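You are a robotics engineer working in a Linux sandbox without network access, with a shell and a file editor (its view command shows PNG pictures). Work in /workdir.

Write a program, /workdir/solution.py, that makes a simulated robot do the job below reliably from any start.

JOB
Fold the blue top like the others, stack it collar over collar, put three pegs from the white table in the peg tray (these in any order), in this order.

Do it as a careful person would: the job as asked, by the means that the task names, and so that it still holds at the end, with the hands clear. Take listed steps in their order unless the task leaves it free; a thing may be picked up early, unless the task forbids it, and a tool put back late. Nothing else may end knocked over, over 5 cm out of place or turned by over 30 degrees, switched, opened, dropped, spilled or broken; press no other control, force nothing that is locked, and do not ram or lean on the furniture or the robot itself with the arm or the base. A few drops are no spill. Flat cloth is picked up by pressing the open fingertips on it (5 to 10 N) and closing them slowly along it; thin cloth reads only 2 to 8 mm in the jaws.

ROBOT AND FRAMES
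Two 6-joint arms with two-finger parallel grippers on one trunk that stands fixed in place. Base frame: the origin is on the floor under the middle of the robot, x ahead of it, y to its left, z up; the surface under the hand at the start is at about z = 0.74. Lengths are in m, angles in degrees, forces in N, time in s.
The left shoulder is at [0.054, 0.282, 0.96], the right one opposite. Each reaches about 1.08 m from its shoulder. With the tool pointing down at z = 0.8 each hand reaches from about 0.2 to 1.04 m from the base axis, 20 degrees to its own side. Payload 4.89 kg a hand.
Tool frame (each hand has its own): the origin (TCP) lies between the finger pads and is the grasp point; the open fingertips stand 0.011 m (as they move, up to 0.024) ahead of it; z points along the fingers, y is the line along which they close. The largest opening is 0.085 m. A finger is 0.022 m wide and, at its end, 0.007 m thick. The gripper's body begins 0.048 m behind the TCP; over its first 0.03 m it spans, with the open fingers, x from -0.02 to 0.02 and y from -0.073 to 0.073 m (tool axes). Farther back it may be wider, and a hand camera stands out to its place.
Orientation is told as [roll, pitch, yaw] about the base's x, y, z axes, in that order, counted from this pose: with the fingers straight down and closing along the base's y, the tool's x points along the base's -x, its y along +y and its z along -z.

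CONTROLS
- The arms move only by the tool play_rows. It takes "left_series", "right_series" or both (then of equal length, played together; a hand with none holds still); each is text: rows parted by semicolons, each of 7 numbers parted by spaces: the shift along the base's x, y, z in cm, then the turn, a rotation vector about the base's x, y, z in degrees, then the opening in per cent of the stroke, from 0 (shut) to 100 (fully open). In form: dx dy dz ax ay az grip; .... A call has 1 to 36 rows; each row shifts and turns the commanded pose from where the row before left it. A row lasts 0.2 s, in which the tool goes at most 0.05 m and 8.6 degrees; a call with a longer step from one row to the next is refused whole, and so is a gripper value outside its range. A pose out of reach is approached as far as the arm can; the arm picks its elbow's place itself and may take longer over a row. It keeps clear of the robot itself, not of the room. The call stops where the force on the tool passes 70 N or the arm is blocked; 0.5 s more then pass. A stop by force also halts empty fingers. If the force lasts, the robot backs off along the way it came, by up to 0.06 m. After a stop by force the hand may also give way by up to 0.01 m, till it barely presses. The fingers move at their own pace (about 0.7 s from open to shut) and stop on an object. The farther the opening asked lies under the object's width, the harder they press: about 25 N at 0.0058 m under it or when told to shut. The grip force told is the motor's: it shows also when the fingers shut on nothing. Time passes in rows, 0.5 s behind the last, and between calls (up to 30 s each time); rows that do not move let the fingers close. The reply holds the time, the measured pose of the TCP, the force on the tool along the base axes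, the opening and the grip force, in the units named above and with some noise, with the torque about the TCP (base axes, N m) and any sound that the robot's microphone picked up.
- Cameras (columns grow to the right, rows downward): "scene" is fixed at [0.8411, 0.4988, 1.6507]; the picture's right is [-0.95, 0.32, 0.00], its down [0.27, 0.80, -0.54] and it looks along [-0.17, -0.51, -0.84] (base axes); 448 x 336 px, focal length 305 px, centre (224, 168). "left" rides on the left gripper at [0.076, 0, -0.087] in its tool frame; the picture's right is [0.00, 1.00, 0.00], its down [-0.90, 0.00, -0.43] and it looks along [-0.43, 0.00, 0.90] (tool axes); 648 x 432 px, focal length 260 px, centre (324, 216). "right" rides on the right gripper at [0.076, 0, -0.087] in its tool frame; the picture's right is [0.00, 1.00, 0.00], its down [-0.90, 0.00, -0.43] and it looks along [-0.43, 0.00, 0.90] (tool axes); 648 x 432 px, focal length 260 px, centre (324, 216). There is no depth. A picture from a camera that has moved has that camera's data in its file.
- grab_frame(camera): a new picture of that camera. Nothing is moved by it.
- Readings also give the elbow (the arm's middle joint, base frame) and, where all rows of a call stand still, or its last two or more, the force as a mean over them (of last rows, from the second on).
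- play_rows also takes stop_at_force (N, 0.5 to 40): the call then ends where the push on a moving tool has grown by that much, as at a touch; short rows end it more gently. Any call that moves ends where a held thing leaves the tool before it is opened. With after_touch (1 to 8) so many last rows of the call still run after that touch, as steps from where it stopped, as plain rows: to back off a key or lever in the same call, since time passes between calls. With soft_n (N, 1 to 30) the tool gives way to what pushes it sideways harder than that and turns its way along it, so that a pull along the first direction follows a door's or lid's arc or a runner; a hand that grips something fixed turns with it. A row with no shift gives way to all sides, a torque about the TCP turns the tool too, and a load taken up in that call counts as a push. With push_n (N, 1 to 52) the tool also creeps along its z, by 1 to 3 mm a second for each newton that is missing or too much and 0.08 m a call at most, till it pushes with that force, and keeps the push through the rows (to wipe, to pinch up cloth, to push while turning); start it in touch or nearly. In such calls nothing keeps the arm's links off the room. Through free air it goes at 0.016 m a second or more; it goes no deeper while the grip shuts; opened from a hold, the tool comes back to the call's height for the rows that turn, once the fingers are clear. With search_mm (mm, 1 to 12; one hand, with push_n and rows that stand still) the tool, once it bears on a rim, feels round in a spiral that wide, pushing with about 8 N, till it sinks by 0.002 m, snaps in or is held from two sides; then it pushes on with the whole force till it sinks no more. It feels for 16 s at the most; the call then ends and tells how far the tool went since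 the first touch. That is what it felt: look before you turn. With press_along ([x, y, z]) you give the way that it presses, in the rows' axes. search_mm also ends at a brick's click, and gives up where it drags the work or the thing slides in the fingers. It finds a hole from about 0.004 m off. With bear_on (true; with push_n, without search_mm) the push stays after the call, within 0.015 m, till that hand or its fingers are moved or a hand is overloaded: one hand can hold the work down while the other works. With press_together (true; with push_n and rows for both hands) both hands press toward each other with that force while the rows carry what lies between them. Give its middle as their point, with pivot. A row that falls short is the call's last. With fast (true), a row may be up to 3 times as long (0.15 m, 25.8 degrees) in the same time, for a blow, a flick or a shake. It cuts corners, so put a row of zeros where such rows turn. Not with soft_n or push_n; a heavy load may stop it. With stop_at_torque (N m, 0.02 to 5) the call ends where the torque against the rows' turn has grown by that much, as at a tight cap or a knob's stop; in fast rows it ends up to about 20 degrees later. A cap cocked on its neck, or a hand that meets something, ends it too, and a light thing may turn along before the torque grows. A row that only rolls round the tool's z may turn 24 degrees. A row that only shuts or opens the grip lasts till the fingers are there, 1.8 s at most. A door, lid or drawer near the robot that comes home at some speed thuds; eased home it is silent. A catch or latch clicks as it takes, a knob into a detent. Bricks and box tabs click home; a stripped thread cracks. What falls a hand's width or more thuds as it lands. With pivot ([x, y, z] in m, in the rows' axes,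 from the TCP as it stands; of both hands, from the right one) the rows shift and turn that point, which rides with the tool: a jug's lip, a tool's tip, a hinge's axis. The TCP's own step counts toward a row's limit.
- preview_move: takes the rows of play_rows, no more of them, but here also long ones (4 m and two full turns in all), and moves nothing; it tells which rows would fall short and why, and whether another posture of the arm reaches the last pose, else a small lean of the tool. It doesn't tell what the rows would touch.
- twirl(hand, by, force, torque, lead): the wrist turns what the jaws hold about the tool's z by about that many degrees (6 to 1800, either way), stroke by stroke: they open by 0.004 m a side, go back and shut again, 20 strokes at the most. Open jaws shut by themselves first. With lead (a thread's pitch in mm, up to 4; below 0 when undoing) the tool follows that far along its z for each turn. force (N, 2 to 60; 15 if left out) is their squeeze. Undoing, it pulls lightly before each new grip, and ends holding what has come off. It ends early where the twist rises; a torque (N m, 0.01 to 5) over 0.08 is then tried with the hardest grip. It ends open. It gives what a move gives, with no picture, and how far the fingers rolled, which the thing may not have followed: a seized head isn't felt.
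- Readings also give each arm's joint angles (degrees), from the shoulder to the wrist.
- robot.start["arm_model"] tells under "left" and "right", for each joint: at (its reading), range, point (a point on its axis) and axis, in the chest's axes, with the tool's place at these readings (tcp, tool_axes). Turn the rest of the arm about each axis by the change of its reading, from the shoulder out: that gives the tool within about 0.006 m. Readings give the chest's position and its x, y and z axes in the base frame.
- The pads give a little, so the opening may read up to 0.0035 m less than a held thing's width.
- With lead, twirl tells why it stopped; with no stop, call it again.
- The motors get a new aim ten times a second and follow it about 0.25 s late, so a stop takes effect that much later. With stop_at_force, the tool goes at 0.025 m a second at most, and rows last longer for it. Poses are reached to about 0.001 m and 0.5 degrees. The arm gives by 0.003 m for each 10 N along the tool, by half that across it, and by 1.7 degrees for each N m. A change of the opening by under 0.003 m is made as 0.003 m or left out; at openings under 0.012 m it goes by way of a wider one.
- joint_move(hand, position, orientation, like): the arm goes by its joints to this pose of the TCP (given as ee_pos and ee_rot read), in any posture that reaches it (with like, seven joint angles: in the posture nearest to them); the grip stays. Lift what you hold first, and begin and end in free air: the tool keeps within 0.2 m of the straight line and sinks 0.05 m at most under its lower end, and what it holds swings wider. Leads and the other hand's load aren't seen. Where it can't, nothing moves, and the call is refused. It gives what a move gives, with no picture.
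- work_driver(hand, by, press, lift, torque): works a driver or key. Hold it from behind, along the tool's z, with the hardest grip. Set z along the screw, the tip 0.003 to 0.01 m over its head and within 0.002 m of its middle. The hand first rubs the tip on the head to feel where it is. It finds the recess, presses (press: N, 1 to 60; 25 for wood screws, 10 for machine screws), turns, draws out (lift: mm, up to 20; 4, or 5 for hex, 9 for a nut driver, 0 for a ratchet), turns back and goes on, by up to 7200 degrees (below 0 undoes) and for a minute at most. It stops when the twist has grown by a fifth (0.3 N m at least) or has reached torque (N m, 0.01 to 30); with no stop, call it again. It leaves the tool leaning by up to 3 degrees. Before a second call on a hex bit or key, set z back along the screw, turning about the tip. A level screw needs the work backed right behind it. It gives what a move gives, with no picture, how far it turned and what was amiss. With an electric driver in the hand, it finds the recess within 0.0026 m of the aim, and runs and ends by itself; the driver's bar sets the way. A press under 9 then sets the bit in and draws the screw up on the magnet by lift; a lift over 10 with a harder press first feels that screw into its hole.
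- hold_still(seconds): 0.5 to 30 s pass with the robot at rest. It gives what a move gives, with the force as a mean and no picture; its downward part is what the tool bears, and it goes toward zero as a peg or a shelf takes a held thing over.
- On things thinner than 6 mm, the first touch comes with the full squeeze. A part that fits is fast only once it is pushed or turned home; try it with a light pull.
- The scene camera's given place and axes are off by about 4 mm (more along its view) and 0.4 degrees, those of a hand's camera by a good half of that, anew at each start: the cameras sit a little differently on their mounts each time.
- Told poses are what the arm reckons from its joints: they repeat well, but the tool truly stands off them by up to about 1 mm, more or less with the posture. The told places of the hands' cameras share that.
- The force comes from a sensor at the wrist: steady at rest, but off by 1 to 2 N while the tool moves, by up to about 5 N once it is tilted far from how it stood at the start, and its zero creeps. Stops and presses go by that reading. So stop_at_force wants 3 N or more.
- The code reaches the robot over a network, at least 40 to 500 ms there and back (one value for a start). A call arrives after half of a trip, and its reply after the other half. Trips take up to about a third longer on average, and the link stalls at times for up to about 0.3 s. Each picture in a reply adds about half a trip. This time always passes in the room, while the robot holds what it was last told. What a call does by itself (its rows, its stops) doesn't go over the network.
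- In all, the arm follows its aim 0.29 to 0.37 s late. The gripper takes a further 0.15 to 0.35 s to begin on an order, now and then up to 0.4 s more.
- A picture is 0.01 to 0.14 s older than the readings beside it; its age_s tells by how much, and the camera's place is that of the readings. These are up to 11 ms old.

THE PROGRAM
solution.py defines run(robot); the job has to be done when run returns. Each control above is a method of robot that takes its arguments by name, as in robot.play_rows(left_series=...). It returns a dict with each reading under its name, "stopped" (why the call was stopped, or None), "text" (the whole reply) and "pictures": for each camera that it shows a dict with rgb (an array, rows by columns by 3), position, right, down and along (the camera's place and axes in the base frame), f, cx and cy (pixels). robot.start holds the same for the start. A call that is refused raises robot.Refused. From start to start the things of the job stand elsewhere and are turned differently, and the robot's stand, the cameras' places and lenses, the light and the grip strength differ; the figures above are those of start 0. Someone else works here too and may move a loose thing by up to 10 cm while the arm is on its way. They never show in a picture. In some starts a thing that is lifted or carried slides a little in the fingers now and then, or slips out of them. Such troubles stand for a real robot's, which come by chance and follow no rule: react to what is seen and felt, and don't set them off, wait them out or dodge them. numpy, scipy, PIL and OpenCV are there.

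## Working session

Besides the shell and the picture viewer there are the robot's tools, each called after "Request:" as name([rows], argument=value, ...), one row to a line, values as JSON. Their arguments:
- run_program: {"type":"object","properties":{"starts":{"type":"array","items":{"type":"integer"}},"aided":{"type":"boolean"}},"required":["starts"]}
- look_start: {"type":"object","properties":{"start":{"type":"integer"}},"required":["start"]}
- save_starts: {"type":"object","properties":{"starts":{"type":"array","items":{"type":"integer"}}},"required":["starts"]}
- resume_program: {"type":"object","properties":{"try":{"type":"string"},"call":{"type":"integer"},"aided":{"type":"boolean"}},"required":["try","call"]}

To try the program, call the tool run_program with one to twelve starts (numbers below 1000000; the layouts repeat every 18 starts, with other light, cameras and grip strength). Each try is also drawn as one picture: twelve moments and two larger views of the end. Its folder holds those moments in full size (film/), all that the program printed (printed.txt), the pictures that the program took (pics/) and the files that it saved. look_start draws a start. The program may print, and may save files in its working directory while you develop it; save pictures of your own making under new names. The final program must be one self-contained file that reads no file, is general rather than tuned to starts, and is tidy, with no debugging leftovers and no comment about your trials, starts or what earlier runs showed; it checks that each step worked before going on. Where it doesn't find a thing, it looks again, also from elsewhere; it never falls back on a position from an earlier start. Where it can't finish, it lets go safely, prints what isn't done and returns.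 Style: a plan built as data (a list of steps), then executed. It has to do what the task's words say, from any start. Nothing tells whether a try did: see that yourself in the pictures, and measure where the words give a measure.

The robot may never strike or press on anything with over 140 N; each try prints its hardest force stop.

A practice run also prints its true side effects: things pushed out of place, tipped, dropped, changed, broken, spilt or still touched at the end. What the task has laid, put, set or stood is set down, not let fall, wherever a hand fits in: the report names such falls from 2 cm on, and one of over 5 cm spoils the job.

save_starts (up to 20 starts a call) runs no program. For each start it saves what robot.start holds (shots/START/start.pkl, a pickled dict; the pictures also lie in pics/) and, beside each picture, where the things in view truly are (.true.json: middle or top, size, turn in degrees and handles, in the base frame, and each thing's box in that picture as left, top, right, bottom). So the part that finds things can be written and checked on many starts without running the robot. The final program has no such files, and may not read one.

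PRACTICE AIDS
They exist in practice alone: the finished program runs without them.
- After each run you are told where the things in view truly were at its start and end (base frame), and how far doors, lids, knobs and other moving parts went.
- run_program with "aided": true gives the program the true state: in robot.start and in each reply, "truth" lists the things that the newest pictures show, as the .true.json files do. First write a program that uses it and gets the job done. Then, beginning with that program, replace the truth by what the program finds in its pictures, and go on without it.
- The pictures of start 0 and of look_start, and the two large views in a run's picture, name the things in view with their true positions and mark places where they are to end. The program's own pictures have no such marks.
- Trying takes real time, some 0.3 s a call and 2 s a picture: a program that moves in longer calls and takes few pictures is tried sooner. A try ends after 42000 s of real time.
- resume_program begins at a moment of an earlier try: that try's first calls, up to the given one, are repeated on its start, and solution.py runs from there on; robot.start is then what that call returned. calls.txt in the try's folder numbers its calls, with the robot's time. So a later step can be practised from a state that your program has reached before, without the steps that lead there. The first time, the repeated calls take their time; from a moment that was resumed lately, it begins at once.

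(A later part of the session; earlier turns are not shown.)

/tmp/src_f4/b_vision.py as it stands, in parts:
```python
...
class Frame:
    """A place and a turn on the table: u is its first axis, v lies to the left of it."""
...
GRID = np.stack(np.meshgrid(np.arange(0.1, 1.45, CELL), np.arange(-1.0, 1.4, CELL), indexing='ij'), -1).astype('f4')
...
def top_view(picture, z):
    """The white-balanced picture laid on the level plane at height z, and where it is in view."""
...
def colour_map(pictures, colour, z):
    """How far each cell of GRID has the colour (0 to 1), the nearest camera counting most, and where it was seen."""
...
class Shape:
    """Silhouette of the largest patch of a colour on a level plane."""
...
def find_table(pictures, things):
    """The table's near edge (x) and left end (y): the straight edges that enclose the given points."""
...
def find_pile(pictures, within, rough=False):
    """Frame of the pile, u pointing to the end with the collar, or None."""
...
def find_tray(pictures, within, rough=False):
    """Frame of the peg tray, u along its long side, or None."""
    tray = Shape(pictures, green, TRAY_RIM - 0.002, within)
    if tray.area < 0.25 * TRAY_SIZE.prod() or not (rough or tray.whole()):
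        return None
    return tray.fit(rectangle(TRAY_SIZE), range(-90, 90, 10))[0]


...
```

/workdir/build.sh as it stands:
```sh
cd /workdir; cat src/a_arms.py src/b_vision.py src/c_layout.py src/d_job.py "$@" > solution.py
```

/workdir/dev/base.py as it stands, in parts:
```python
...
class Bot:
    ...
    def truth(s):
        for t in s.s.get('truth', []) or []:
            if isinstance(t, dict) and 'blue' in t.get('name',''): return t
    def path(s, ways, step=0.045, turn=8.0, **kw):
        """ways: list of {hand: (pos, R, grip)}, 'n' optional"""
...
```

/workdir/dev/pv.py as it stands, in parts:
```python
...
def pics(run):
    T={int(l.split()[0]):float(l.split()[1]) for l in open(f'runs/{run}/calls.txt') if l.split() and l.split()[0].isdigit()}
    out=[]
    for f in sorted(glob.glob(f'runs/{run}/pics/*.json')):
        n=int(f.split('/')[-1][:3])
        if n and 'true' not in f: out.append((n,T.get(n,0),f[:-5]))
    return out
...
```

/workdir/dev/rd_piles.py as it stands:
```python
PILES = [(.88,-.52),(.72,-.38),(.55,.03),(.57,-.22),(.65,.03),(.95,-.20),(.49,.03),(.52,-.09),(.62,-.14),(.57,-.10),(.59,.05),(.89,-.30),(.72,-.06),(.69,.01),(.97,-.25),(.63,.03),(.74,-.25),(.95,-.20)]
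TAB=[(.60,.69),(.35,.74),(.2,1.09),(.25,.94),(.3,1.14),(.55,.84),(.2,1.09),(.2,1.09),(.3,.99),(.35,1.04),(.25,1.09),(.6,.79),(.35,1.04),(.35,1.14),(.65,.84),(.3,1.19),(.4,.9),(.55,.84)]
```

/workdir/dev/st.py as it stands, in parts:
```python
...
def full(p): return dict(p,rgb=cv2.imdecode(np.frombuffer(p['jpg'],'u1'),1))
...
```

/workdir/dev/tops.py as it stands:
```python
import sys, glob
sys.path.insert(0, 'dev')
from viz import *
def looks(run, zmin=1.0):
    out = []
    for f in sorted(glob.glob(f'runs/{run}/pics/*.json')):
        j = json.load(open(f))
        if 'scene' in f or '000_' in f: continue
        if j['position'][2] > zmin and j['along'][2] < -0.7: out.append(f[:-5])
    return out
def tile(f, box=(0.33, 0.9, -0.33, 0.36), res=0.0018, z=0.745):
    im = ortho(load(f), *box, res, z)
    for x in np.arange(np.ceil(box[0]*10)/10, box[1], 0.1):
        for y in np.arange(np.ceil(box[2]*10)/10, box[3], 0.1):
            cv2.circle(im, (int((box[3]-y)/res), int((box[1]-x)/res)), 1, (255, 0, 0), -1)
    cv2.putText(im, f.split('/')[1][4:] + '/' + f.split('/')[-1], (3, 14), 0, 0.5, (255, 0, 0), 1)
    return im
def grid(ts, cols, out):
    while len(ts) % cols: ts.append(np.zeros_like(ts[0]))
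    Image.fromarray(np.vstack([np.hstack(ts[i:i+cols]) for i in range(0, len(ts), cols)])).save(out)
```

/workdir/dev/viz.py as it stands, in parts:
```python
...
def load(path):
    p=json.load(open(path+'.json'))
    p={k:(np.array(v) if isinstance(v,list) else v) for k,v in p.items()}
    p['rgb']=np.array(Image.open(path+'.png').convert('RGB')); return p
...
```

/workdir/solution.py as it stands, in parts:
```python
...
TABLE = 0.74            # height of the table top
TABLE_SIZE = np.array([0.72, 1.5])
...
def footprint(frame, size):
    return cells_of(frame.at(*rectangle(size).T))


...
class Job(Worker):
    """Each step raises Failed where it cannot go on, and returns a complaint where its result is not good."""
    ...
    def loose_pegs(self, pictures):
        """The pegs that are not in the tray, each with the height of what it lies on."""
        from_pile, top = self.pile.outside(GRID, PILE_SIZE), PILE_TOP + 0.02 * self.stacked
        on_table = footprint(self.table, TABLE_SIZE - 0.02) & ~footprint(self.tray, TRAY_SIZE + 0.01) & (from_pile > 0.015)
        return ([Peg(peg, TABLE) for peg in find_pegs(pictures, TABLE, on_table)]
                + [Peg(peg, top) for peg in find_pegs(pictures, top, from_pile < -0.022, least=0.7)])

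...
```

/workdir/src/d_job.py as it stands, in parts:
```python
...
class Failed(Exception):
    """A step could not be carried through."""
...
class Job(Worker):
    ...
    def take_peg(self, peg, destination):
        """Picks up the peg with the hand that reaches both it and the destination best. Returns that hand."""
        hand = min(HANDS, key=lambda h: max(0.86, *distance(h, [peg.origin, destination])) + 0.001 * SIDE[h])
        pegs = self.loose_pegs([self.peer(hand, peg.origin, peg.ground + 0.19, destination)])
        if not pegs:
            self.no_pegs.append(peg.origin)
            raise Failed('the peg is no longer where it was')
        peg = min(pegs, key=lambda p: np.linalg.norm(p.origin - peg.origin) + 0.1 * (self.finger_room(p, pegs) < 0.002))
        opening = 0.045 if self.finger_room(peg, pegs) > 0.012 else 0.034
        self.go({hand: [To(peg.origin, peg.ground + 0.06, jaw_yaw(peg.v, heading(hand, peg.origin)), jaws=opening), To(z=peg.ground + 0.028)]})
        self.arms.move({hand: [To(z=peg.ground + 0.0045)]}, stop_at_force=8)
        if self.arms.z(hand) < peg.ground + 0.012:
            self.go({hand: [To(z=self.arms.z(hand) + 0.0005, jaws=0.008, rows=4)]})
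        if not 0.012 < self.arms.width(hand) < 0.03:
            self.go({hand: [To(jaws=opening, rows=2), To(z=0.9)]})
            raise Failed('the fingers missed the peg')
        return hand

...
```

```bash
cd /workdir; sed -n '/^def excess/,/^class Shape/p' src/b_vision.py; sed -n '/^def as_peg/,/^def find_pegs/p' src/b_vision.py;  sed -n '/^def find_table/,/^def [a-z_]*(/p' src/b_vision.py
cat > dev/pg2.py <<'E'
import sys; sys.path.insert(0,'/workdir/dev'); sys.path.insert(0,'/workdir')
from pv import *
import solution as S
A=lambda f:dict({k:(np.array(v) if k in('position','right','down','along') else v) for k,v in load(f).items()},jaws_open=True)
P={n:f for n,t,f in pics('023_start400')}
pictures=[A(P[n]) for n in (2,3,6,7)]
heap=S.Shape(pictures,S.blue,S.TABLE+0.04)
edge,end=S.find_table(pictures, heap.points.mean(0)-np.outer([0,0.6],S.Y)); print(edge,end)
J=S.Job.__new__(S.Job); J.stacked=False; J.table=S.Frame(np.array([edge,end])+S.TABLE_SIZE*[.5,-.5],0)
within=S.footprint(J.table,S.TABLE_SIZE+0.04)
J.tray=S.find_tray(pictures,within,rough=True); J.pile=S.find_pile([A(P[10])],True); print(J.pile.origin,J.pile.turn,J.tray.origin)
for ns in((12,13),(16,),(31,32),(35,),(50,51),(154,155),(157,),(161,162),(164,)):
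    print(ns,[(p.origin.round(3).tolist(),round(p.turn),p.ground) for p in J.loose_pegs([A(P[n]) for n in ns])])
ims=[]
for ns in ((12,13),(154,155)):
    level,_=S.colour_map([A(P[n]) for n in ns],S.orange,S.TABLE+0.011)
    on=S.footprint(J.table,S.TABLE_SIZE-0.02)
    im=np.dstack([np.clip(level,0,1)*255,(level>0.35)*255,on*90]).astype('u1'); ims.append(im)
cv2.imwrite('/tmp/a.png',np.hstack(ims)[...,::-1]); print(ims[0].shape)
E
python3 dev/pg2.py; cat shots/400/pics/000_scene.true.json 2>/dev/null | head -5; python3 -c "
import sys; sys.path.insert(0,'dev')
from rd_piles import TAB; print(TAB[4])"
```

```text
def excess(a, b):
    return (a - b) / (a + b + 0.1)


# For each colour a measure that is about 0 on the table and about 1 on the thing.
def blue(r, g, b):
    return np.minimum(excess(b, r), 3 * excess(b, g) + 0.25) / 0.31


def yellow(r, g, b):
    return np.minimum(excess(g, b) / 0.44, (0.2 - np.abs(excess(r, g) - 0.04)) / 0.12)


def green(r, g, b):
    return np.minimum(excess(g, r) / 0.35, excess(g, b) / 0.27)


def orange(r, g, b):
    not_red = 10 * excess(g, b) - 4 * excess(r, g)
    return np.min([excess(r, g) / 0.22, excess(r, b) / 0.5, not_red], axis=0)


def colour_map(pictures, colour, z):
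    """How far each cell of GRID has the colour (0 to 1), the nearest camera counting most, and where it was seen."""
    total, weight = np.zeros(GRID.shape[:2]), np.zeros(GRID.shape[:2])
    for picture in pictures:
        rgb, seen = top_view(picture, z)
        level = colour(*cv2.split(rgb))
        strong = seen & (level > 0.55)
        if strong.sum() > 1500:
            around = seen & ~strong & (cv2.blur(strong.astype('f4'), (25, 25)) > 0.01)
            low, high = np.median(level[around]), np.median(level[strong])
            level = (level - low) / (high - low)
        trust = seen / (0.1 ** 2 + ((GRID - picture['position'][:2]) ** 2).sum(-1)) ** 2
        total += trust * np.clip(level, -2, 1)
        weight += trust
    return total / np.maximum(weight, 1e-9), weight > 0


def nearest_view(pictures, point, z):
    """top_view of the picture that was taken nearest to point."""
    return top_view(min(pictures, key=lambda p: np.linalg.norm(p['position'][:2] - point)), z)


def find_collar(rgb, necks, towards):
    """Of the given places, the one with the dark half circle of the front collar's seam round it, and how much of that shows."""
    grey = cv2.GaussianBlur(np.log(rgb[..., 2] + 0.05), (0, 0), 0.7)
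    arc = np.array([direction(angle(towards) + turn) for turn in range(-60, 61, 6)])
    scores = []
    for radius in (0.058, 0.064):
        inner, on, outer = (sample(grey, necks[:, None] + arc * (radius + d)) for d in (-0.007, 0, 0.007))
        scores.append(np.tanh(((inner + outer) / 2 - on) / 0.05).mean(1))
    scores = np.max(scores, axis=0)
    return necks[scores.argmax()], scores.max()


class Shape:
def as_peg(points, narrowest):
    """Frame of the peg that the points make up, or None."""
    if len(points) < 60:
        return None
    axes = Frame((0, 0), angle(np.linalg.svd(points - points.mean(0), full_matrices=False)[2][0]))
    low, high = np.percentile(axes.local(points), [2, 98], axis=0)
    length, width = high - low
    return Frame(axes.at(*(low + high) / 2), axes.turn) if 0.045 < length < 0.105 and narrowest < width < 0.045 else None


def touching_pegs(points):
    """Parts the points of pegs that touch each other: first the fullest peg-sized strip with bare ends."""
    pegs = []
    while 60 < len(points) < 2500 and len(pegs) < PEGS:
        strips = [Frame(middle, turn) for middle in points[::len(points) // 60] for turn in range(0, 180, 10)]
        strip = max(strips, key=lambda s: 2 * (s.outside(points, PEG_SIZE) < 0).sum() - (s.outside(points, PEG_SIZE + 0.02 * X) < 0).sum())
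        own = strip.outside(points, PEG_SIZE) < 0.004
        pegs.append(as_peg(points[own], 0.014))
        points = points[~own]
    pegs = [peg for peg in pegs if peg]
    return pegs if len(pegs) > 1 else []


def find_pegs(pictures, ground, within, least=0.35):
def find_table(pictures, things):
    """The table's near edge (x) and left end (y): the straight edges that enclose the given points."""
    low, high = np.min(things, axis=0), np.max(things, axis=0)
    views = [top_view(picture, TABLE) for picture in pictures]
    found = []
    for axis in (0, 1):
        places, across = (GRID[:, 0, 0], GRID[0, :, 1]) if axis == 0 else (GRID[0, :, 1], GRID[:, 0, 0])
        first, last = (low[1], high[1]) if axis == 0 else (found[0], found[0] + TABLE_SIZE[0])
        band = (across > first) & (across < last)
        strength = np.zeros(len(places))
        for rgb, seen in views:
            rgb, seen = np.moveaxis(rgb, axis, 0)[:, band], np.moveaxis(seen, axis, 0)[:, band]
            steps = np.abs(cv2.blur(np.roll(rgb, 2, 0) - np.roll(rgb, -2, 0), (15, 1))).sum(-1)
            valid = np.roll(seen, 3, 0) & np.roll(seen, -3, 0)
            rows = valid.sum(1) > 60
            line = np.nanmedian(np.where(valid, steps, np.nan)[rows], axis=1)
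            strength[rows] = np.maximum(strength[rows], np.log1p(line / 0.03))
        score = np.sqrt(strength) + np.sqrt(np.interp(places + TABLE_SIZE[axis], places, strength))
        score[(places > low[axis] - 0.04) | (places + TABLE_SIZE[axis] < high[axis] + 0.1)] = -1
        found.append(float(places[score.argmax()]))
    return found[0], found[1] + TABLE_SIZE[1]


def find_basket(pictures, near):
0.17000000178813934 1.1399999856948853
[0.64603524 0.03124907] -0.2577096278051756 [ 0.50453521 -0.19464294]
(12, 13) [([0.211, -0.121], -22, 0.74), ([0.202, -0.07], -46, 0.74), ([0.212, 0.164], 47, 0.74), ([0.275, 0.232], 53, 0.74), ([0.362, -0.05], 31, 0.74), ([0.475, 0.238], 57, 0.74), ([0.497, 0.336], -8, 0.74)]
(16,) [([0.357, -0.044], 26, 0.74)]
(31, 32) [([0.205, -0.114], 4, 0.74), ([0.202, -0.073], -35, 0.74), ([0.218, 0.161], 47, 0.74), ([0.26, 0.229], 23, 0.74), ([0.237, 0.264], 36, 0.74), ([0.26, -0.153], -34, 0.74), ([0.442, 0.039], 25, 0.74), ([0.475, 0.238], 56, 0.74), ([0.497, 0.336], -8, 0.74)]
(35,) [([0.437, 0.044], 22, 0.74), ([0.478, 0.341], 8, 0.74)]
(50, 51) [([0.203, -0.071], -38, 0.74), ([0.22, 0.16], 54, 0.74), ([0.257, 0.233], 16, 0.74), ([0.191, 0.149], 73, 0.74), ([0.365, -0.042], 21, 0.74), ([0.476, 0.238], 58, 0.74), ([0.496, 0.335], -10, 0.74)]
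(154, 155) [([0.216, -0.126], -13, 0.74), ([0.266, -0.158], -18, 0.74), ([0.204, -0.07], -48, 0.74), ([0.222, 0.162], 42, 0.74), ([0.249, 0.216], 24, 0.74), ([0.228, 0.259], 41, 0.74), ([0.249, -0.011], 63, 0.74), ([0.476, 0.239], 58, 0.74)]
(157,) []
(161, 162) [([0.214, -0.128], -28, 0.74), ([0.207, -0.076], -62, 0.74), ([0.274, -0.16], -32, 0.74), ([0.22, 0.16], 63, 0.74), ([0.249, 0.211], 101, 0.74), ([0.26, 0.003], 30, 0.74), ([0.268, 0.258], -38, 0.74), ([0.475, 0.239], 56, 0.74)]
(164,) [([0.473, 0.177], -49, 0.74)]
(675, 1200, 3)
(0.3, 1.14)
```

View /tmp/a.png

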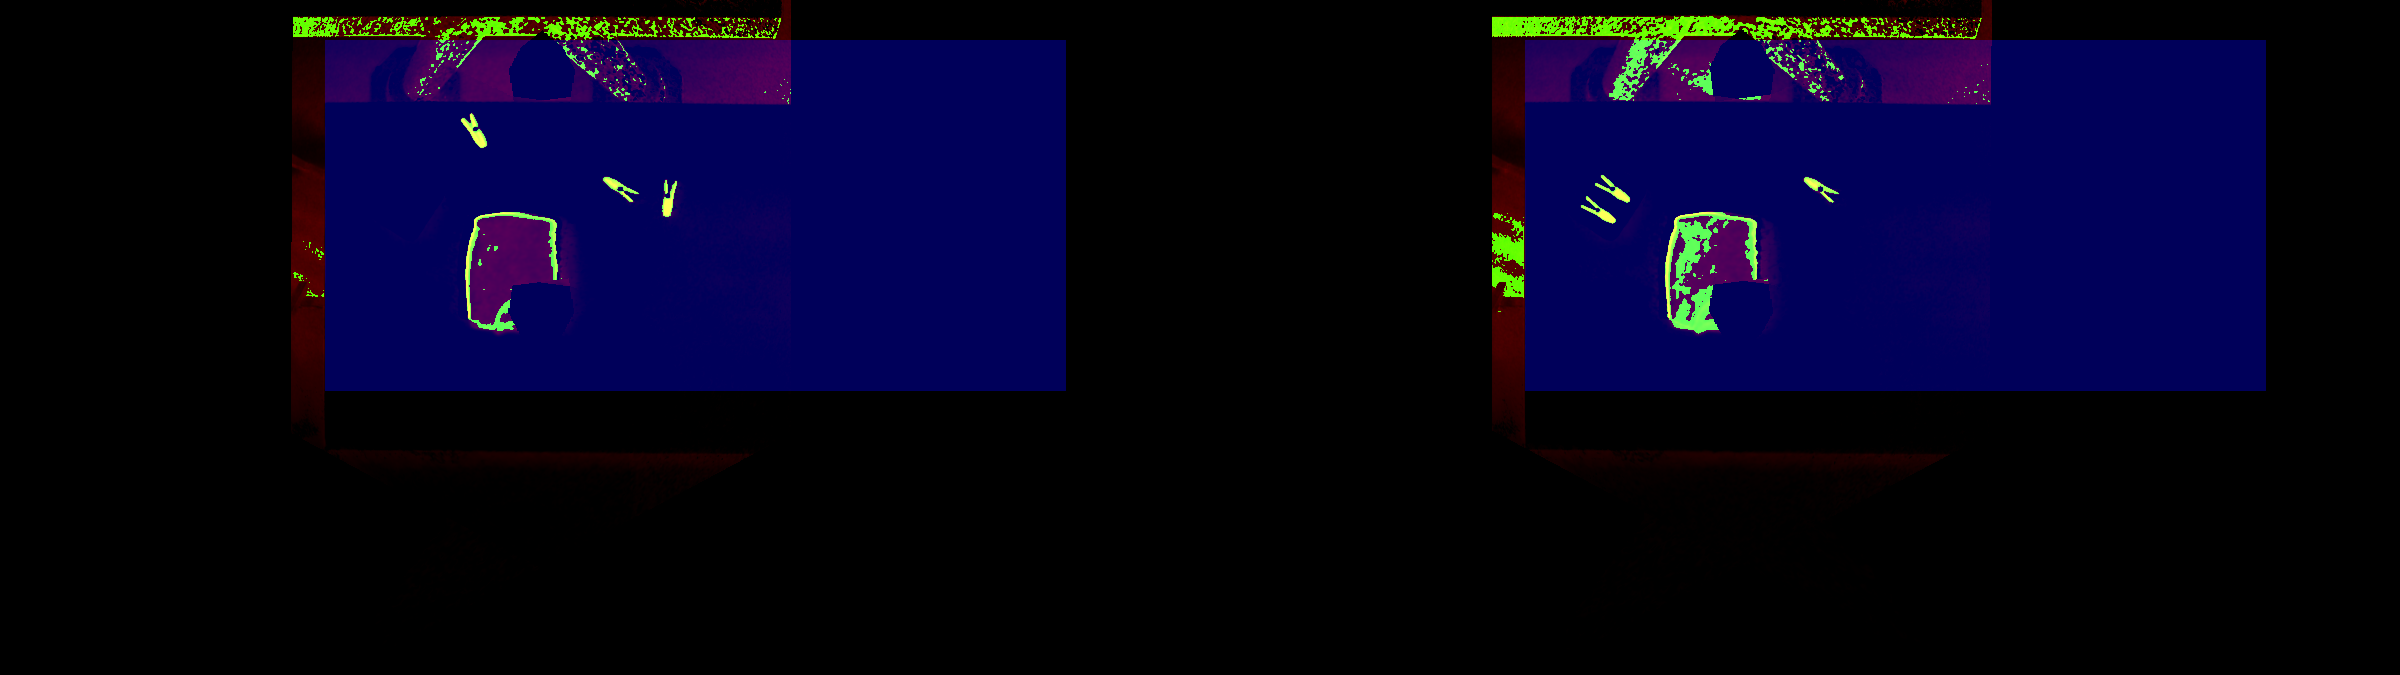

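```bash
cd /workdir; cat > dev/tb.py <<'E'
import sys; sys.path.insert(0,'/workdir/dev'); sys.path.insert(0,'/workdir')
from pv import *
import solution as S
A=lambda f:dict({k:(np.array(v) if k in('position','right','down','along') else v) for k,v in load(f).items()},jaws_open=True)
P={n:f for n,t,f in pics('023_start400')}
ims=[]
for n in (2,3,6,7):
    rgb,seen=S.top_view(A(P[n]),S.TABLE); im=(np.clip(rgb*seen[...,None]*0.8,0,1)*255).astype('u1')
    for x in (0.17,0.3,0.89,1.02):
        r=int(np.argmin(abs(S.GRID[:,0,0]-x))); im[r,::6]=(255,0,0)
    ims.append(im)
cv2.imwrite('/tmp/a.png',cv2.resize(np.vstack([np.hstack(ims[:2]),np.hstack(ims[2:])]),None,fx=.8,fy=.8,interpolation=cv2.INTER_AREA)[...,::-1])
E
python3 dev/tb.py; ls runs | tr '\n' ' '; sed -n '/^def top_view/,/^def excess/p' src/b_vision.py; python3 -c "
import sys; sys.path.insert(0,'dev')
from rd_piles import TAB; print(TAB)"; nproc
```

```text
003_start1 004_start1 004_start16 004_start5 006_start1 006_start109 006_start127 006_start145 006_start163 006_start181 006_start19 006_start199 006_start37 006_start55 006_start73 006_start91 007_start19 008_start37 009_start1 009_start109 009_start127 009_start145 009_start163 009_start181 009_start19 009_start199 009_start37 009_start55 009_start73 009_start91 010_start1 010_start109 010_start127 010_start145 010_start163 010_start181 010_start19 010_start199 010_start37 010_start55 010_start73 010_start91 011_start0 011_start10 011_start11 011_start12 011_start2 011_start3 011_start4 011_start5 011_start6 011_start7 011_start8 011_start9 012_start1 012_start13 012_start14 012_start15 012_start16 012_start17 013_start0 013_start10 013_start11 013_start13 013_start14 013_start16 013_start2 013_start3 013_start5 013_start6 013_start7 013_start9 014_start0 014_start1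 014_start11 014_start13 014_start14 014_start16 014_start2 014_start3 014_start5 014_start6 014_start8 014_start9 015_start18 015_start217 015_start22 015_start23 015_start24 015_start25 015_start28 015_start30 015_start32 015_start33 015_start34 015_start35 016_start20 016_start21 016_start26 016_start27 016_start29 016_start31 016_start36 016_start40 016_start41 016_start42 016_start46 016_start50 017_start235 017_start43 017_start47 017_start48 017_start51 017_start52 017_start53 017_start54 017_start59 017_start60 017_start64 017_start68 018_start252 018_start254 018_start255 018_start257 018_start258 018_start259 018_start261 018_start262 018_start263 018_start265 018_start266 018_start268 019_start270 019_start273 019_start274 019_start275 019_start276 019_start277 019_start278 019_start283 019_start284 019_start285 019_start302 019_start320 020_start369 020_start370 020_start371 020_start372 020_start373 020_start374 020_start375 020_start376 020_start377 020_start378 020_start379 020_start380 021_start288 021_start290 021_start291 021_start293 021_start294 021_start295 021_start297 021_start299 021_start301 021_start304 021_start305 021_start338 022_start381 022_start382 022_start383 022_start384 022_start385 022_start386 022_start387 022_start388 022_start389 022_start390 022_start391 022_start392 023_start393 023_start394 023_start395 023_start396 023_start397 023_start398 023_start400 023_start401 023_start407 023_start408 023_start409 023_start410 def top_view(picture, z):
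    """The white-balanced picture laid on the level plane at height z, and where it is in view."""
    axes = np.array([picture['right'], picture['down'], picture['along']])
    rays = GRID @ axes[:, :2].T.astype('f4') + (axes @ ([0, 0, z] - np.asarray(picture['position']))).astype('f4')
    pixels = picture['f'] * rays[..., :2] / np.maximum(rays[..., 2:], 1e-3) + [picture['cx'] - 0.5, picture['cy'] - 0.5]
    pixels = pixels.astype('f4')
    rgb = cv2.GaussianBlur(picture['rgb'].astype('f4'), (0, 0), 0.7)
    some = rgb[::4, ::4].reshape(-1, 3)
    order = np.argsort(some.sum(1))
    white = np.median(some[order[int(0.6 * len(order)):int(0.9 * len(order))]], axis=0)
    seen = cv2.remap(unhidden(picture), pixels, None, cv2.INTER_LINEAR) > 0.99
    return cv2.remap(rgb / white, pixels, None, cv2.INTER_LINEAR), seen


def excess(a, b):
[(0.6, 0.69), (0.35, 0.74), (0.2, 1.09), (0.25, 0.94), (0.3, 1.14), (0.55, 0.84), (0.2, 1.09), (0.2, 1.09), (0.3, 0.99), (0.35, 1.04), (0.25, 1.09), (0.6, 0.79), (0.35, 1.04), (0.35, 1.14), (0.65, 0.84), (0.3, 1.19), (0.4, 0.9), (0.55, 0.84)]
2
```

View /tmp/a.png

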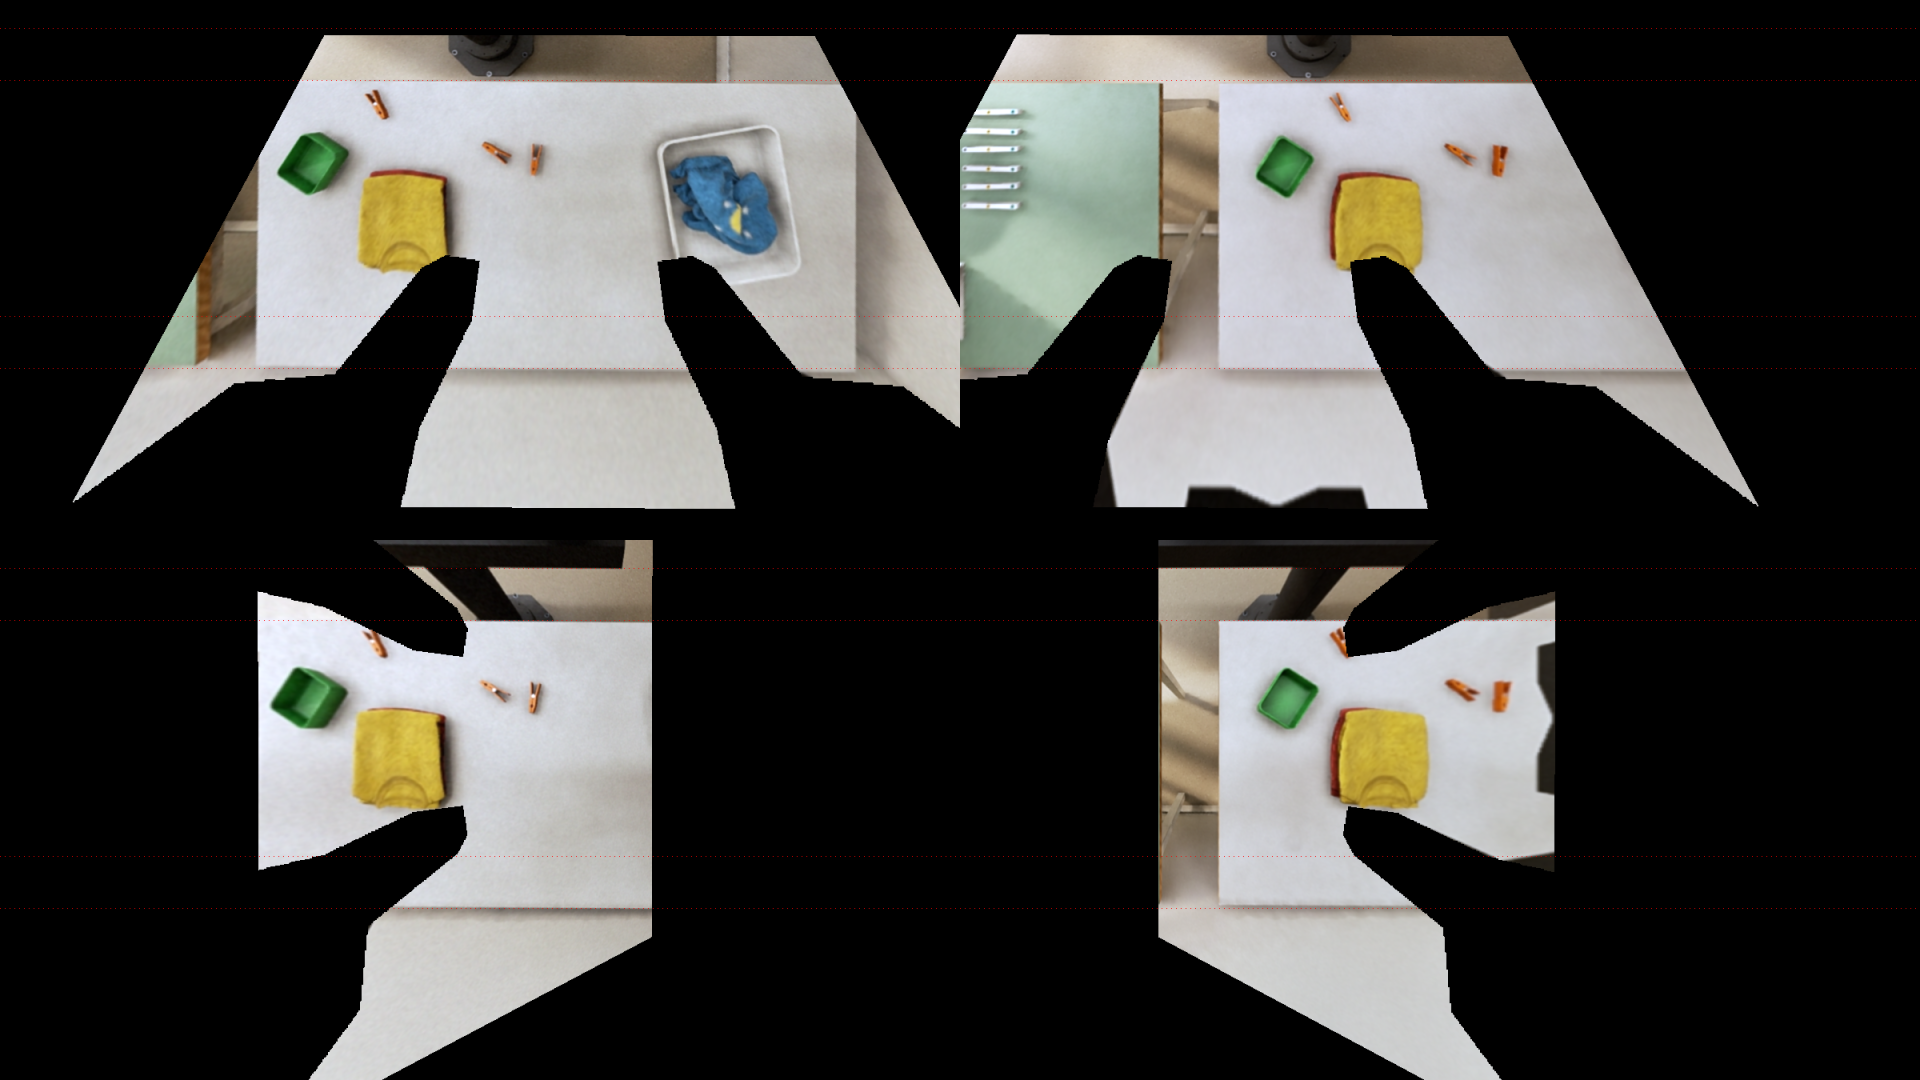

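```bash
cd /workdir; cat > dev/tb2.py <<'E'
import sys; sys.path.insert(0,'/workdir/dev'); sys.path.insert(0,'/workdir')
from pv import *
import solution as S, warnings
from solution import *
from rd_piles import TAB
warnings.simplefilter('ignore')
A=lambda f:dict({k:(np.array(v) if k in('position','right','down','along') else v) for k,v in load(f).items()},jaws_open=True)
def ft(views, things, mode, truth):
    low, high = np.min(things, axis=0), np.max(things, axis=0)
    found=[];margins=[]
    for axis in (0, 1):
        places, across = (GRID[:, 0, 0], GRID[0, :, 1]) if axis == 0 else (GRID[0, :, 1], GRID[:, 0, 0])
        first, last = (low[1], high[1]) if axis == 0 else (truth[0], truth[0] + TABLE_SIZE[0])
        band = (across > first) & (across < last)
        lines=np.full((len(views),len(places)),np.nan)
        for i,(rgb, seen) in enumerate(views):
            if mode=='dark' or mode=='both': seen=seen&(rgb.max(-1)>0.25)
            rgb, seen = np.moveaxis(rgb, axis, 0)[:, band], np.moveaxis(seen, axis, 0)[:, band]
            steps = np.abs(cv2.blur(np.roll(rgb, 2, 0) - np.roll(rgb, -2, 0), (15, 1))).sum(-1)
            valid = np.roll(seen, 3, 0) & np.roll(seen, -3, 0)
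            rows = valid.sum(1) > 60
            lines[i,rows]=np.log1p(np.nanmedian(np.where(valid, steps, np.nan)[rows], axis=1)/0.03)
        strength=np.nan_to_num(np.nanmax(lines,0) if mode in('max','dark') else np.nanmean(lines,0))
        score = np.sqrt(strength) + np.sqrt(np.interp(places + TABLE_SIZE[axis], places, strength))
        score[(places > low[axis] - 0.04) | (places + TABLE_SIZE[axis] < high[axis] + 0.1)] = -1
        t=truth[axis]-(TABLE_SIZE[1] if axis else 0); near=abs(places-t)<0.025
        found.append(float(places[near][score[near].argmax()])-t); margins.append(score[near].max()-score[~near].max())
    return found,margins
part=int(sys.argv[1]); R=[r.split('/')[-1] for r in sorted(glob.glob('runs/0*')) if int(r[5:8])>=17 and int(r[5:8])!=20][part::2]
out={}
for r in R:
    P=[f for n,t,f in pics(r)][:4]
    if len(P)<4: continue
    pictures=[A(f) for f in P]; heap=Shape(pictures,blue,TABLE+0.04)
    if heap.area<0.01: continue
    views=[top_view(p,TABLE) for p in pictures]; truth=TAB[int(r.split('start')[1])%18]
    out[r]={m:ft(views,heap.points.mean(0)-np.outer([0,0.6],Y),m,truth) for m in('max','mean','dark','both')}
import pickle; pickle.dump(out,open(f'/tmp/tb{part}.pk','wb'))
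E
time (python3 dev/tb2.py 0 & python3 dev/tb2.py 1; wait)
python3 - <<'E'
import pickle,numpy as np
o={**pickle.load(open('/tmp/tb0.pk','rb')),**pickle.load(open('/tmp/tb1.pk','rb'))}; print(len(o))
for m in('max','mean','dark','both'):
    for ax in(0,1):
        L=sorted((round(float(v[m][1][ax]),2),r) for r,v in o.items()); e=[v[m][0][ax] for v in o.values()]
        print(m,ax,'err %.3f..%.3f'%(min(e),max(e)),'median',L[len(L)//2][0],L[:6])
E
```

```text
72
max 0 err -0.008..0.004 median 1.13 [(-0.02, '023_start400'), (0.43, '021_start293'), (0.54, '018_start257'), (0.63, '022_start383'), (0.66, '017_start59'), (0.72, '019_start275')]
max 1 err -0.014..0.008 median 1.35 [(0.19, '023_start397'), (0.8, '023_start408'), (0.83, '019_start270'), (0.85, '017_start48'), (0.87, '021_start304'), (0.87, '023_start395')]
mean 0 err -0.006..0.004 median 0.98 [(0.45, '018_start258'), (0.47, '022_start383'), (0.48, '021_start293'), (0.51, '023_start400'), (0.52, '023_start401'), (0.53, '017_start59')]
mean 1 err -0.014..0.006 median 1.12 [(0.17, '023_start408'), (0.28, '023_start397'), (0.52, '022_start390'), (0.54, '017_start48'), (0.56, '018_start257'), (0.58, '023_start395')]
dark 0 err -0.006..0.004 median 1.35 [(0.68, '021_start293'), (0.77, '022_start389'), (0.82, '018_start257'), (0.86, '017_start47'), (0.87, '019_start275'), (0.89, '017_start59')]
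dark 1 err -0.014..0.008 median 1.35 [(0.19, '023_start397'), (0.8, '023_start408'), (0.83, '019_start270'), (0.85, '017_start48'), (0.87, '021_start304'), (0.9, '023_start395')]
both 0 err -0.004..0.004 median 1.17 [(0.56, '021_start293'), (0.57, '022_start383'), (0.58, '019_start275'), (0.6, '017_start59'), (0.68, '023_start401'), (0.72, '022_start385')]
both 1 err -0.014..0.006 median 1.12 [(0.17, '023_start408'), (0.28, '023_start397'), (0.52, '022_start390'), (0.54, '017_start48'), (0.56, '018_start257'), (0.61, '023_start395')]
real	1m20.410s
user	2m35.741s
sys	0m2.259s
```

```bash
cd /workdir; cat > dev/tb3.py <<'E'
import sys; sys.path.insert(0,'/workdir/dev'); sys.path.insert(0,'/workdir')
from pv import *
from solution import *
from rd_piles import TAB
import warnings; warnings.simplefilter('ignore')
A=lambda f:dict({k:(np.array(v) if k in('position','right','down','along') else v) for k,v in load(f).items()},jaws_open=True)
rows_=[]
for r in ('023_start397','023_start408'):
    pictures=[A(f) for n,t,f in pics(r)][:4]; truth=TAB[int(r.split('start')[1])%18]; ims=[]
    places,across=GRID[0,:,1],GRID[:,0,0]; band=(across>truth[0])&(across<truth[0]+.72)
    print(r,truth,truth[1]-1.5,Shape(pictures,blue,TABLE+0.04).points.mean(0))
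    for p in pictures:
        rgb,seen=top_view(p,TABLE); im=(np.clip(rgb*seen[...,None]*0.8,0,1)*255).astype('u1'); ims.append(im)
        rgb, seen = np.moveaxis(rgb, 1, 0)[:, band], np.moveaxis(seen, 1, 0)[:, band]
        steps = np.abs(cv2.blur(np.roll(rgb, 2, 0) - np.roll(rgb, -2, 0), (15, 1))).sum(-1)
        valid = np.roll(seen, 3, 0) & np.roll(seen, -3, 0); rows = valid.sum(1) > 60
        l=np.zeros(len(places)); l[rows]=np.log1p(np.nanmedian(np.where(valid, steps, np.nan)[rows], axis=1)/0.03)
        pk=np.nonzero((l==ndimage.maximum_filter1d(l,11))&(l>0.9))[0]; print('  ',[(round(float(places[i]),3),round(l[i],1)) for i in pk])
    rows_.append(np.hstack(ims[:2]))
cv2.imwrite('/tmp/a.png',cv2.resize(np.vstack(rows_),None,fx=.7,fy=.7,interpolation=cv2.INTER_AREA)[...,::-1])
E
python3 dev/tb3.py
```

```text
023_start397 (0.35, 0.74) -0.76 [0.54211879 0.42260464]
   [(-0.4, np.float64(1.0)), (-0.362, np.float64(1.1)), (-0.34, np.float64(1.2)), (-0.324, np.float64(1.0)), (0.276, np.float64(1.8)), (0.306, np.float64(1.3)), (0.322, np.float64(1.1)), (0.52, np.float64(0.9)), (0.544, np.float64(1.1)), (0.568, np.float64(1.4)), (0.728, np.float64(3.9)), (0.774, np.float64(1.7)), (0.822, np.float64(1.4))]
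   [(-0.906, np.float64(3.7)), (-0.882, np.float64(2.0)), (-0.758, np.float64(4.2)), (-0.512, np.float64(0.9)), (-0.476, np.float64(1.1)), (0.28, np.float64(1.9)), (0.316, np.float64(2.0)), (0.33, np.float64(1.8)), (0.728, np.float64(3.0)), (0.756, np.float64(1.0))]
   [(-0.298, np.float64(2.1)), (0.27, np.float64(1.8)), (0.316, np.float64(1.2)), (0.514, np.float64(1.2)), (0.55, np.float64(1.9)), (0.568, np.float64(1.3)), (0.59, np.float64(1.0))]
   [(-0.476, np.float64(1.2)), (0.282, np.float64(1.9)), (0.31, np.float64(2.0)), (0.36, np.float64(2.1)), (0.454, np.float64(2.5))]
023_start408 (0.35, 1.04) -0.45999999999999996 [0.60749844 0.73104336]
   [(-0.58, np.float64(1.8)), (-0.558, np.float64(1.3)), (-0.54, np.float64(1.4)), (-0.468, np.float64(3.8)), (-0.172, np.float64(1.1)), (-0.114, np.float64(1.2)), (-0.076, np.float64(1.2)), (-0.064, np.float64(1.2)), (-0.034, np.float64(1.1)), (0.024, np.float64(2.2)), (0.67, np.float64(1.4)), (0.7, np.float64(1.9)), (0.758, np.float64(1.7)), (0.778, np.float64(1.5)), (0.81, np.float64(1.3)), (0.838, np.float64(1.3)), (0.866, np.float64(1.4)), (1.028, np.float64(3.5)), (1.11, np.float64(1.8))]
   [(-0.61, np.float64(3.8)), (-0.596, np.float64(3.2)), (-0.46, np.float64(4.0)), (-0.156, np.float64(1.0)), (-0.128, np.float64(1.0)), (-0.11, np.float64(1.0)), (-0.066, np.float64(0.9)), (0.008, np.float64(0.9)), (0.02, np.float64(1.0)), (0.034, np.float64(0.9)), (0.064, np.float64(1.1))]
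   [(-0.31, np.float64(2.6)), (-0.19, np.float64(1.3)), (-0.168, np.float64(1.2)), (-0.156, np.float64(1.1)), (-0.142, np.float64(1.0)), (-0.116, np.float64(1.2)), (-0.076, np.float64(1.3)), (-0.04, np.float64(1.1)), (0.016, np.float64(2.2))]
   [(-0.46, np.float64(4.0)), (-0.158, np.float64(1.2)), (-0.146, np.float64(1.1)), (-0.126, np.float64(1.0)), (-0.114, np.float64(1.0)), (-0.094, np.float64(1.0)), (-0.072, np.float64(0.9)), (-0.002, np.float64(1.0)), (0.036, np.float64(1.0))]
```

View /tmp/a.png

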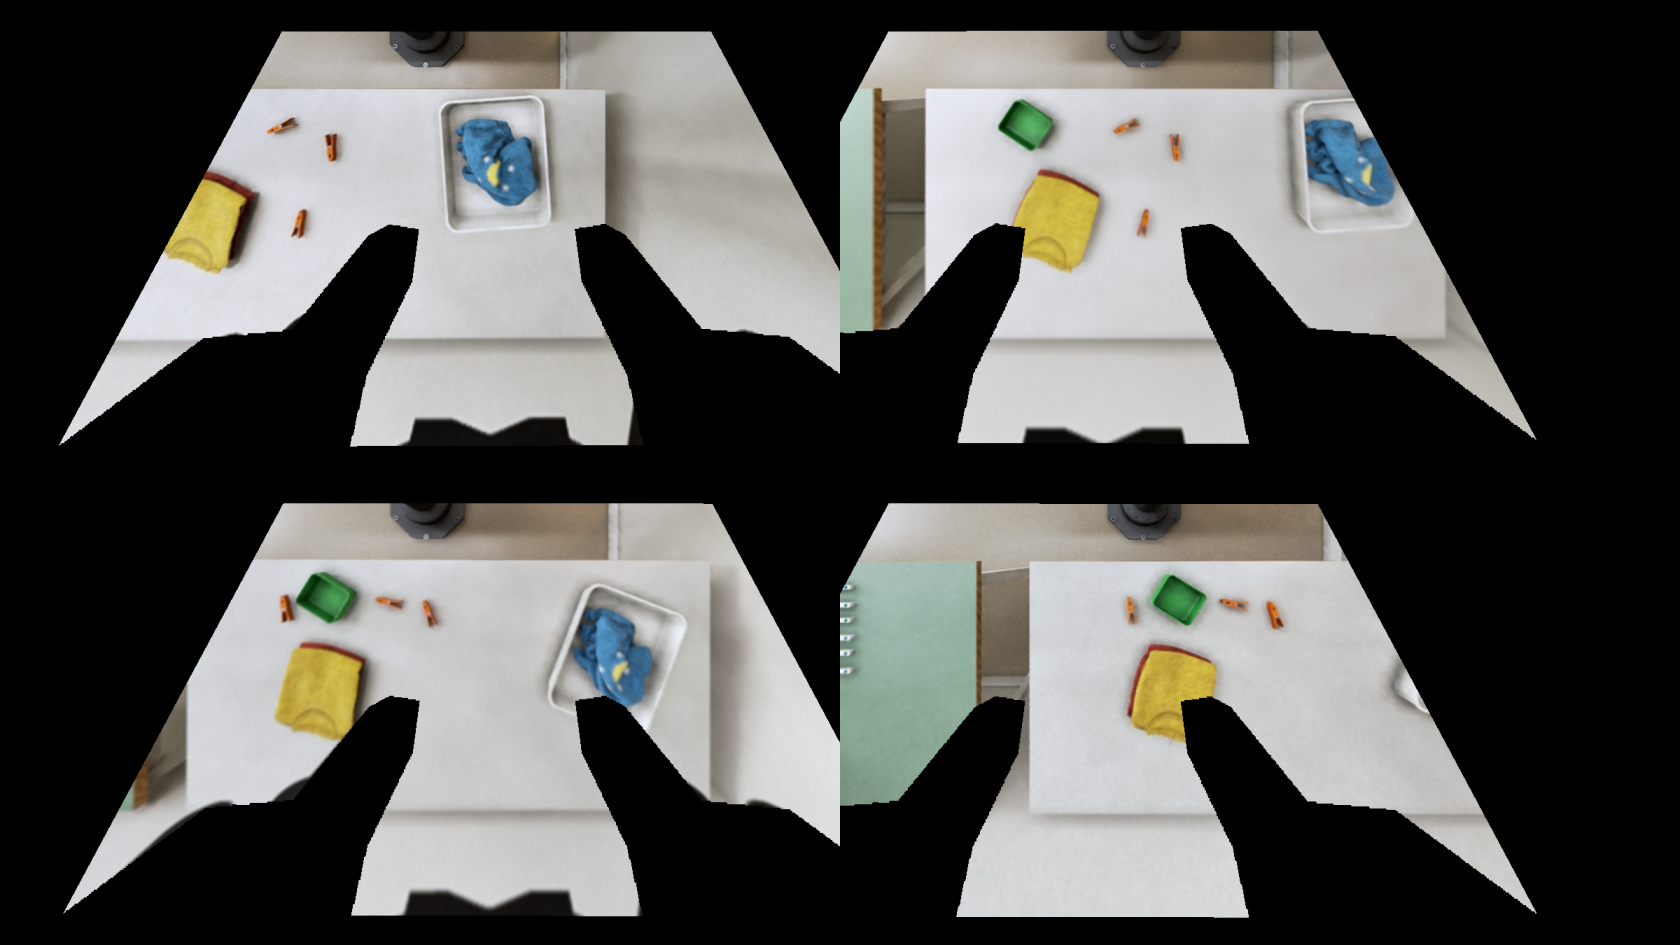

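```bash
cd /workdir; cp -r src /tmp/src_f4_bak; python3 - <<'E'
p='src/b_vision.py'; s=open(p).read()
s=s.replace('''    """The table's near edge (x) and left end (y): the straight edges that enclose the given points."""''',
'''    """The table's near edge (x) and left end (y): the straight edges that enclose the given points, the black robot left out."""''')
s=s.replace('''            rgb, seen = np.moveaxis(rgb, axis, 0)[:, band], np.moveaxis(seen, axis, 0)[:, band]
''','''            rgb, seen = np.moveaxis(rgb, axis, 0)[:, band], np.moveaxis(seen & (rgb.max(-1) > 0.25), axis, 0)[:, band]
''')
s=s.replace('''        score = np.sqrt(strength) + np.sqrt(np.interp(places + TABLE_SIZE[axis], places, strength))
''','''        strength = 0.2 * np.sqrt(strength) + ndimage.maximum_filter1d(np.sqrt(strength), 7)
        score = strength + np.interp(places + TABLE_SIZE[axis], places, strength)
''')
open(p,'w').write(s)
p='src/d_job.py'; s=open(p).read()
s=s.replace('''        if not pegs:
            self.no_pegs.append(peg.origin)
            raise Failed('the peg is no longer where it was')
        peg = min(pegs, key=''','''        near = [p for p in pegs if np.linalg.norm(p.origin - peg.origin) < 0.14]
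        if not near:
            self.no_pegs.append(peg.origin)
            raise Failed('the peg is no longer where it was')
        peg = min(near, key=''')
open(p,'w').write(s)
p='dev/tb2.py'; s=open(p).read()
s=s.replace("if mode=='dark' or mode=='both'","if mode in('dark','slack')").replace("if mode in('max','dark') else","if mode in('max','dark','slack') else")
s=s.replace("        score[(places >","""        if mode=='slack':
            strength = 0.2 * np.sqrt(strength) + ndimage.maximum_filter1d(np.sqrt(strength), 7)
            score = (strength + np.interp(places + TABLE_SIZE[axis], places, strength))/1.2
        score[(places >""").replace("for m in('max','mean','dark','both')}","for m in('slack',)}; out[r]['real']=np.array(find_table(pictures,heap.points.mean(0)-np.outer([0,0.6],Y)))-truth").replace(">=17 and",">=15 and")
open(p,'w').write(s)
E
sh build.sh; diff runs/023_start400/solution.py solution.py
time (python3 dev/tb2.py 0 & python3 dev/tb2.py 1; wait)
python3 - <<'E'
import pickle,numpy as np
o={**pickle.load(open('/tmp/tb0.pk','rb')),**pickle.load(open('/tmp/tb1.pk','rb'))}; print(len(o))
for m in('slack',):
    for ax in(0,1):
        L=sorted((round(float(v[m][1][ax]),2),r) for r,v in o.items()); e=[v['real'][ax] for v in o.values()]
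        print(m,ax,'err %.3f..%.3f mean %.4f sd %.4f'%(min(e),max(e),np.mean(e),np.std(e)),'median',L[len(L)//2][0],L[:6])
E
```

```text
500c500
<     """The table's near edge (x) and left end (y): the straight edges that enclose the given points."""
---
>     """The table's near edge (x) and left end (y): the straight edges that enclose the given points, the black robot left out."""
510c510
<             rgb, seen = np.moveaxis(rgb, axis, 0)[:, band], np.moveaxis(seen, axis, 0)[:, band]
---
>             rgb, seen = np.moveaxis(rgb, axis, 0)[:, band], np.moveaxis(seen & (rgb.max(-1) > 0.25), axis, 0)[:, band]
516c516,517
<         score = np.sqrt(strength) + np.sqrt(np.interp(places + TABLE_SIZE[axis], places, strength))
---
>         strength = 0.2 * np.sqrt(strength) + ndimage.maximum_filter1d(np.sqrt(strength), 7)
>         score = strength + np.interp(places + TABLE_SIZE[axis], places, strength)
1003c1004,1005
<         if not pegs:
---
>         near = [p for p in pegs if np.linalg.norm(p.origin - peg.origin) < 0.14]
>         if not near:
1006c1008
<         peg = min(pegs, key=lambda p: np.linalg.norm(p.origin - peg.origin) + 0.1 * (self.finger_room(p, pegs) < 0.002))
---
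>         peg = min(near, key=lambda p: np.linalg.norm(p.origin - peg.origin) + 0.1 * (self.finger_room(p, pegs) < 0.002))
84
slack 0 err -0.006..0.006 mean -0.0008 sd 0.0027 median 1.32 [(0.7, '021_start293'), (0.73, '021_start295'), (0.81, '018_start257'), (0.81, '019_start275'), (0.81, '022_start389'), (0.83, '017_start43')]
slack 1 err -0.014..0.008 mean -0.0012 sd 0.0041 median 1.32 [(0.83, '023_start408'), (0.84, '019_start270'), (0.84, '023_start395'), (0.85, '017_start48'), (0.88, '023_start397'), (0.93, '016_start42')]
real	1m27.236s
user	2m47.953s
sys	0m2.824s
```

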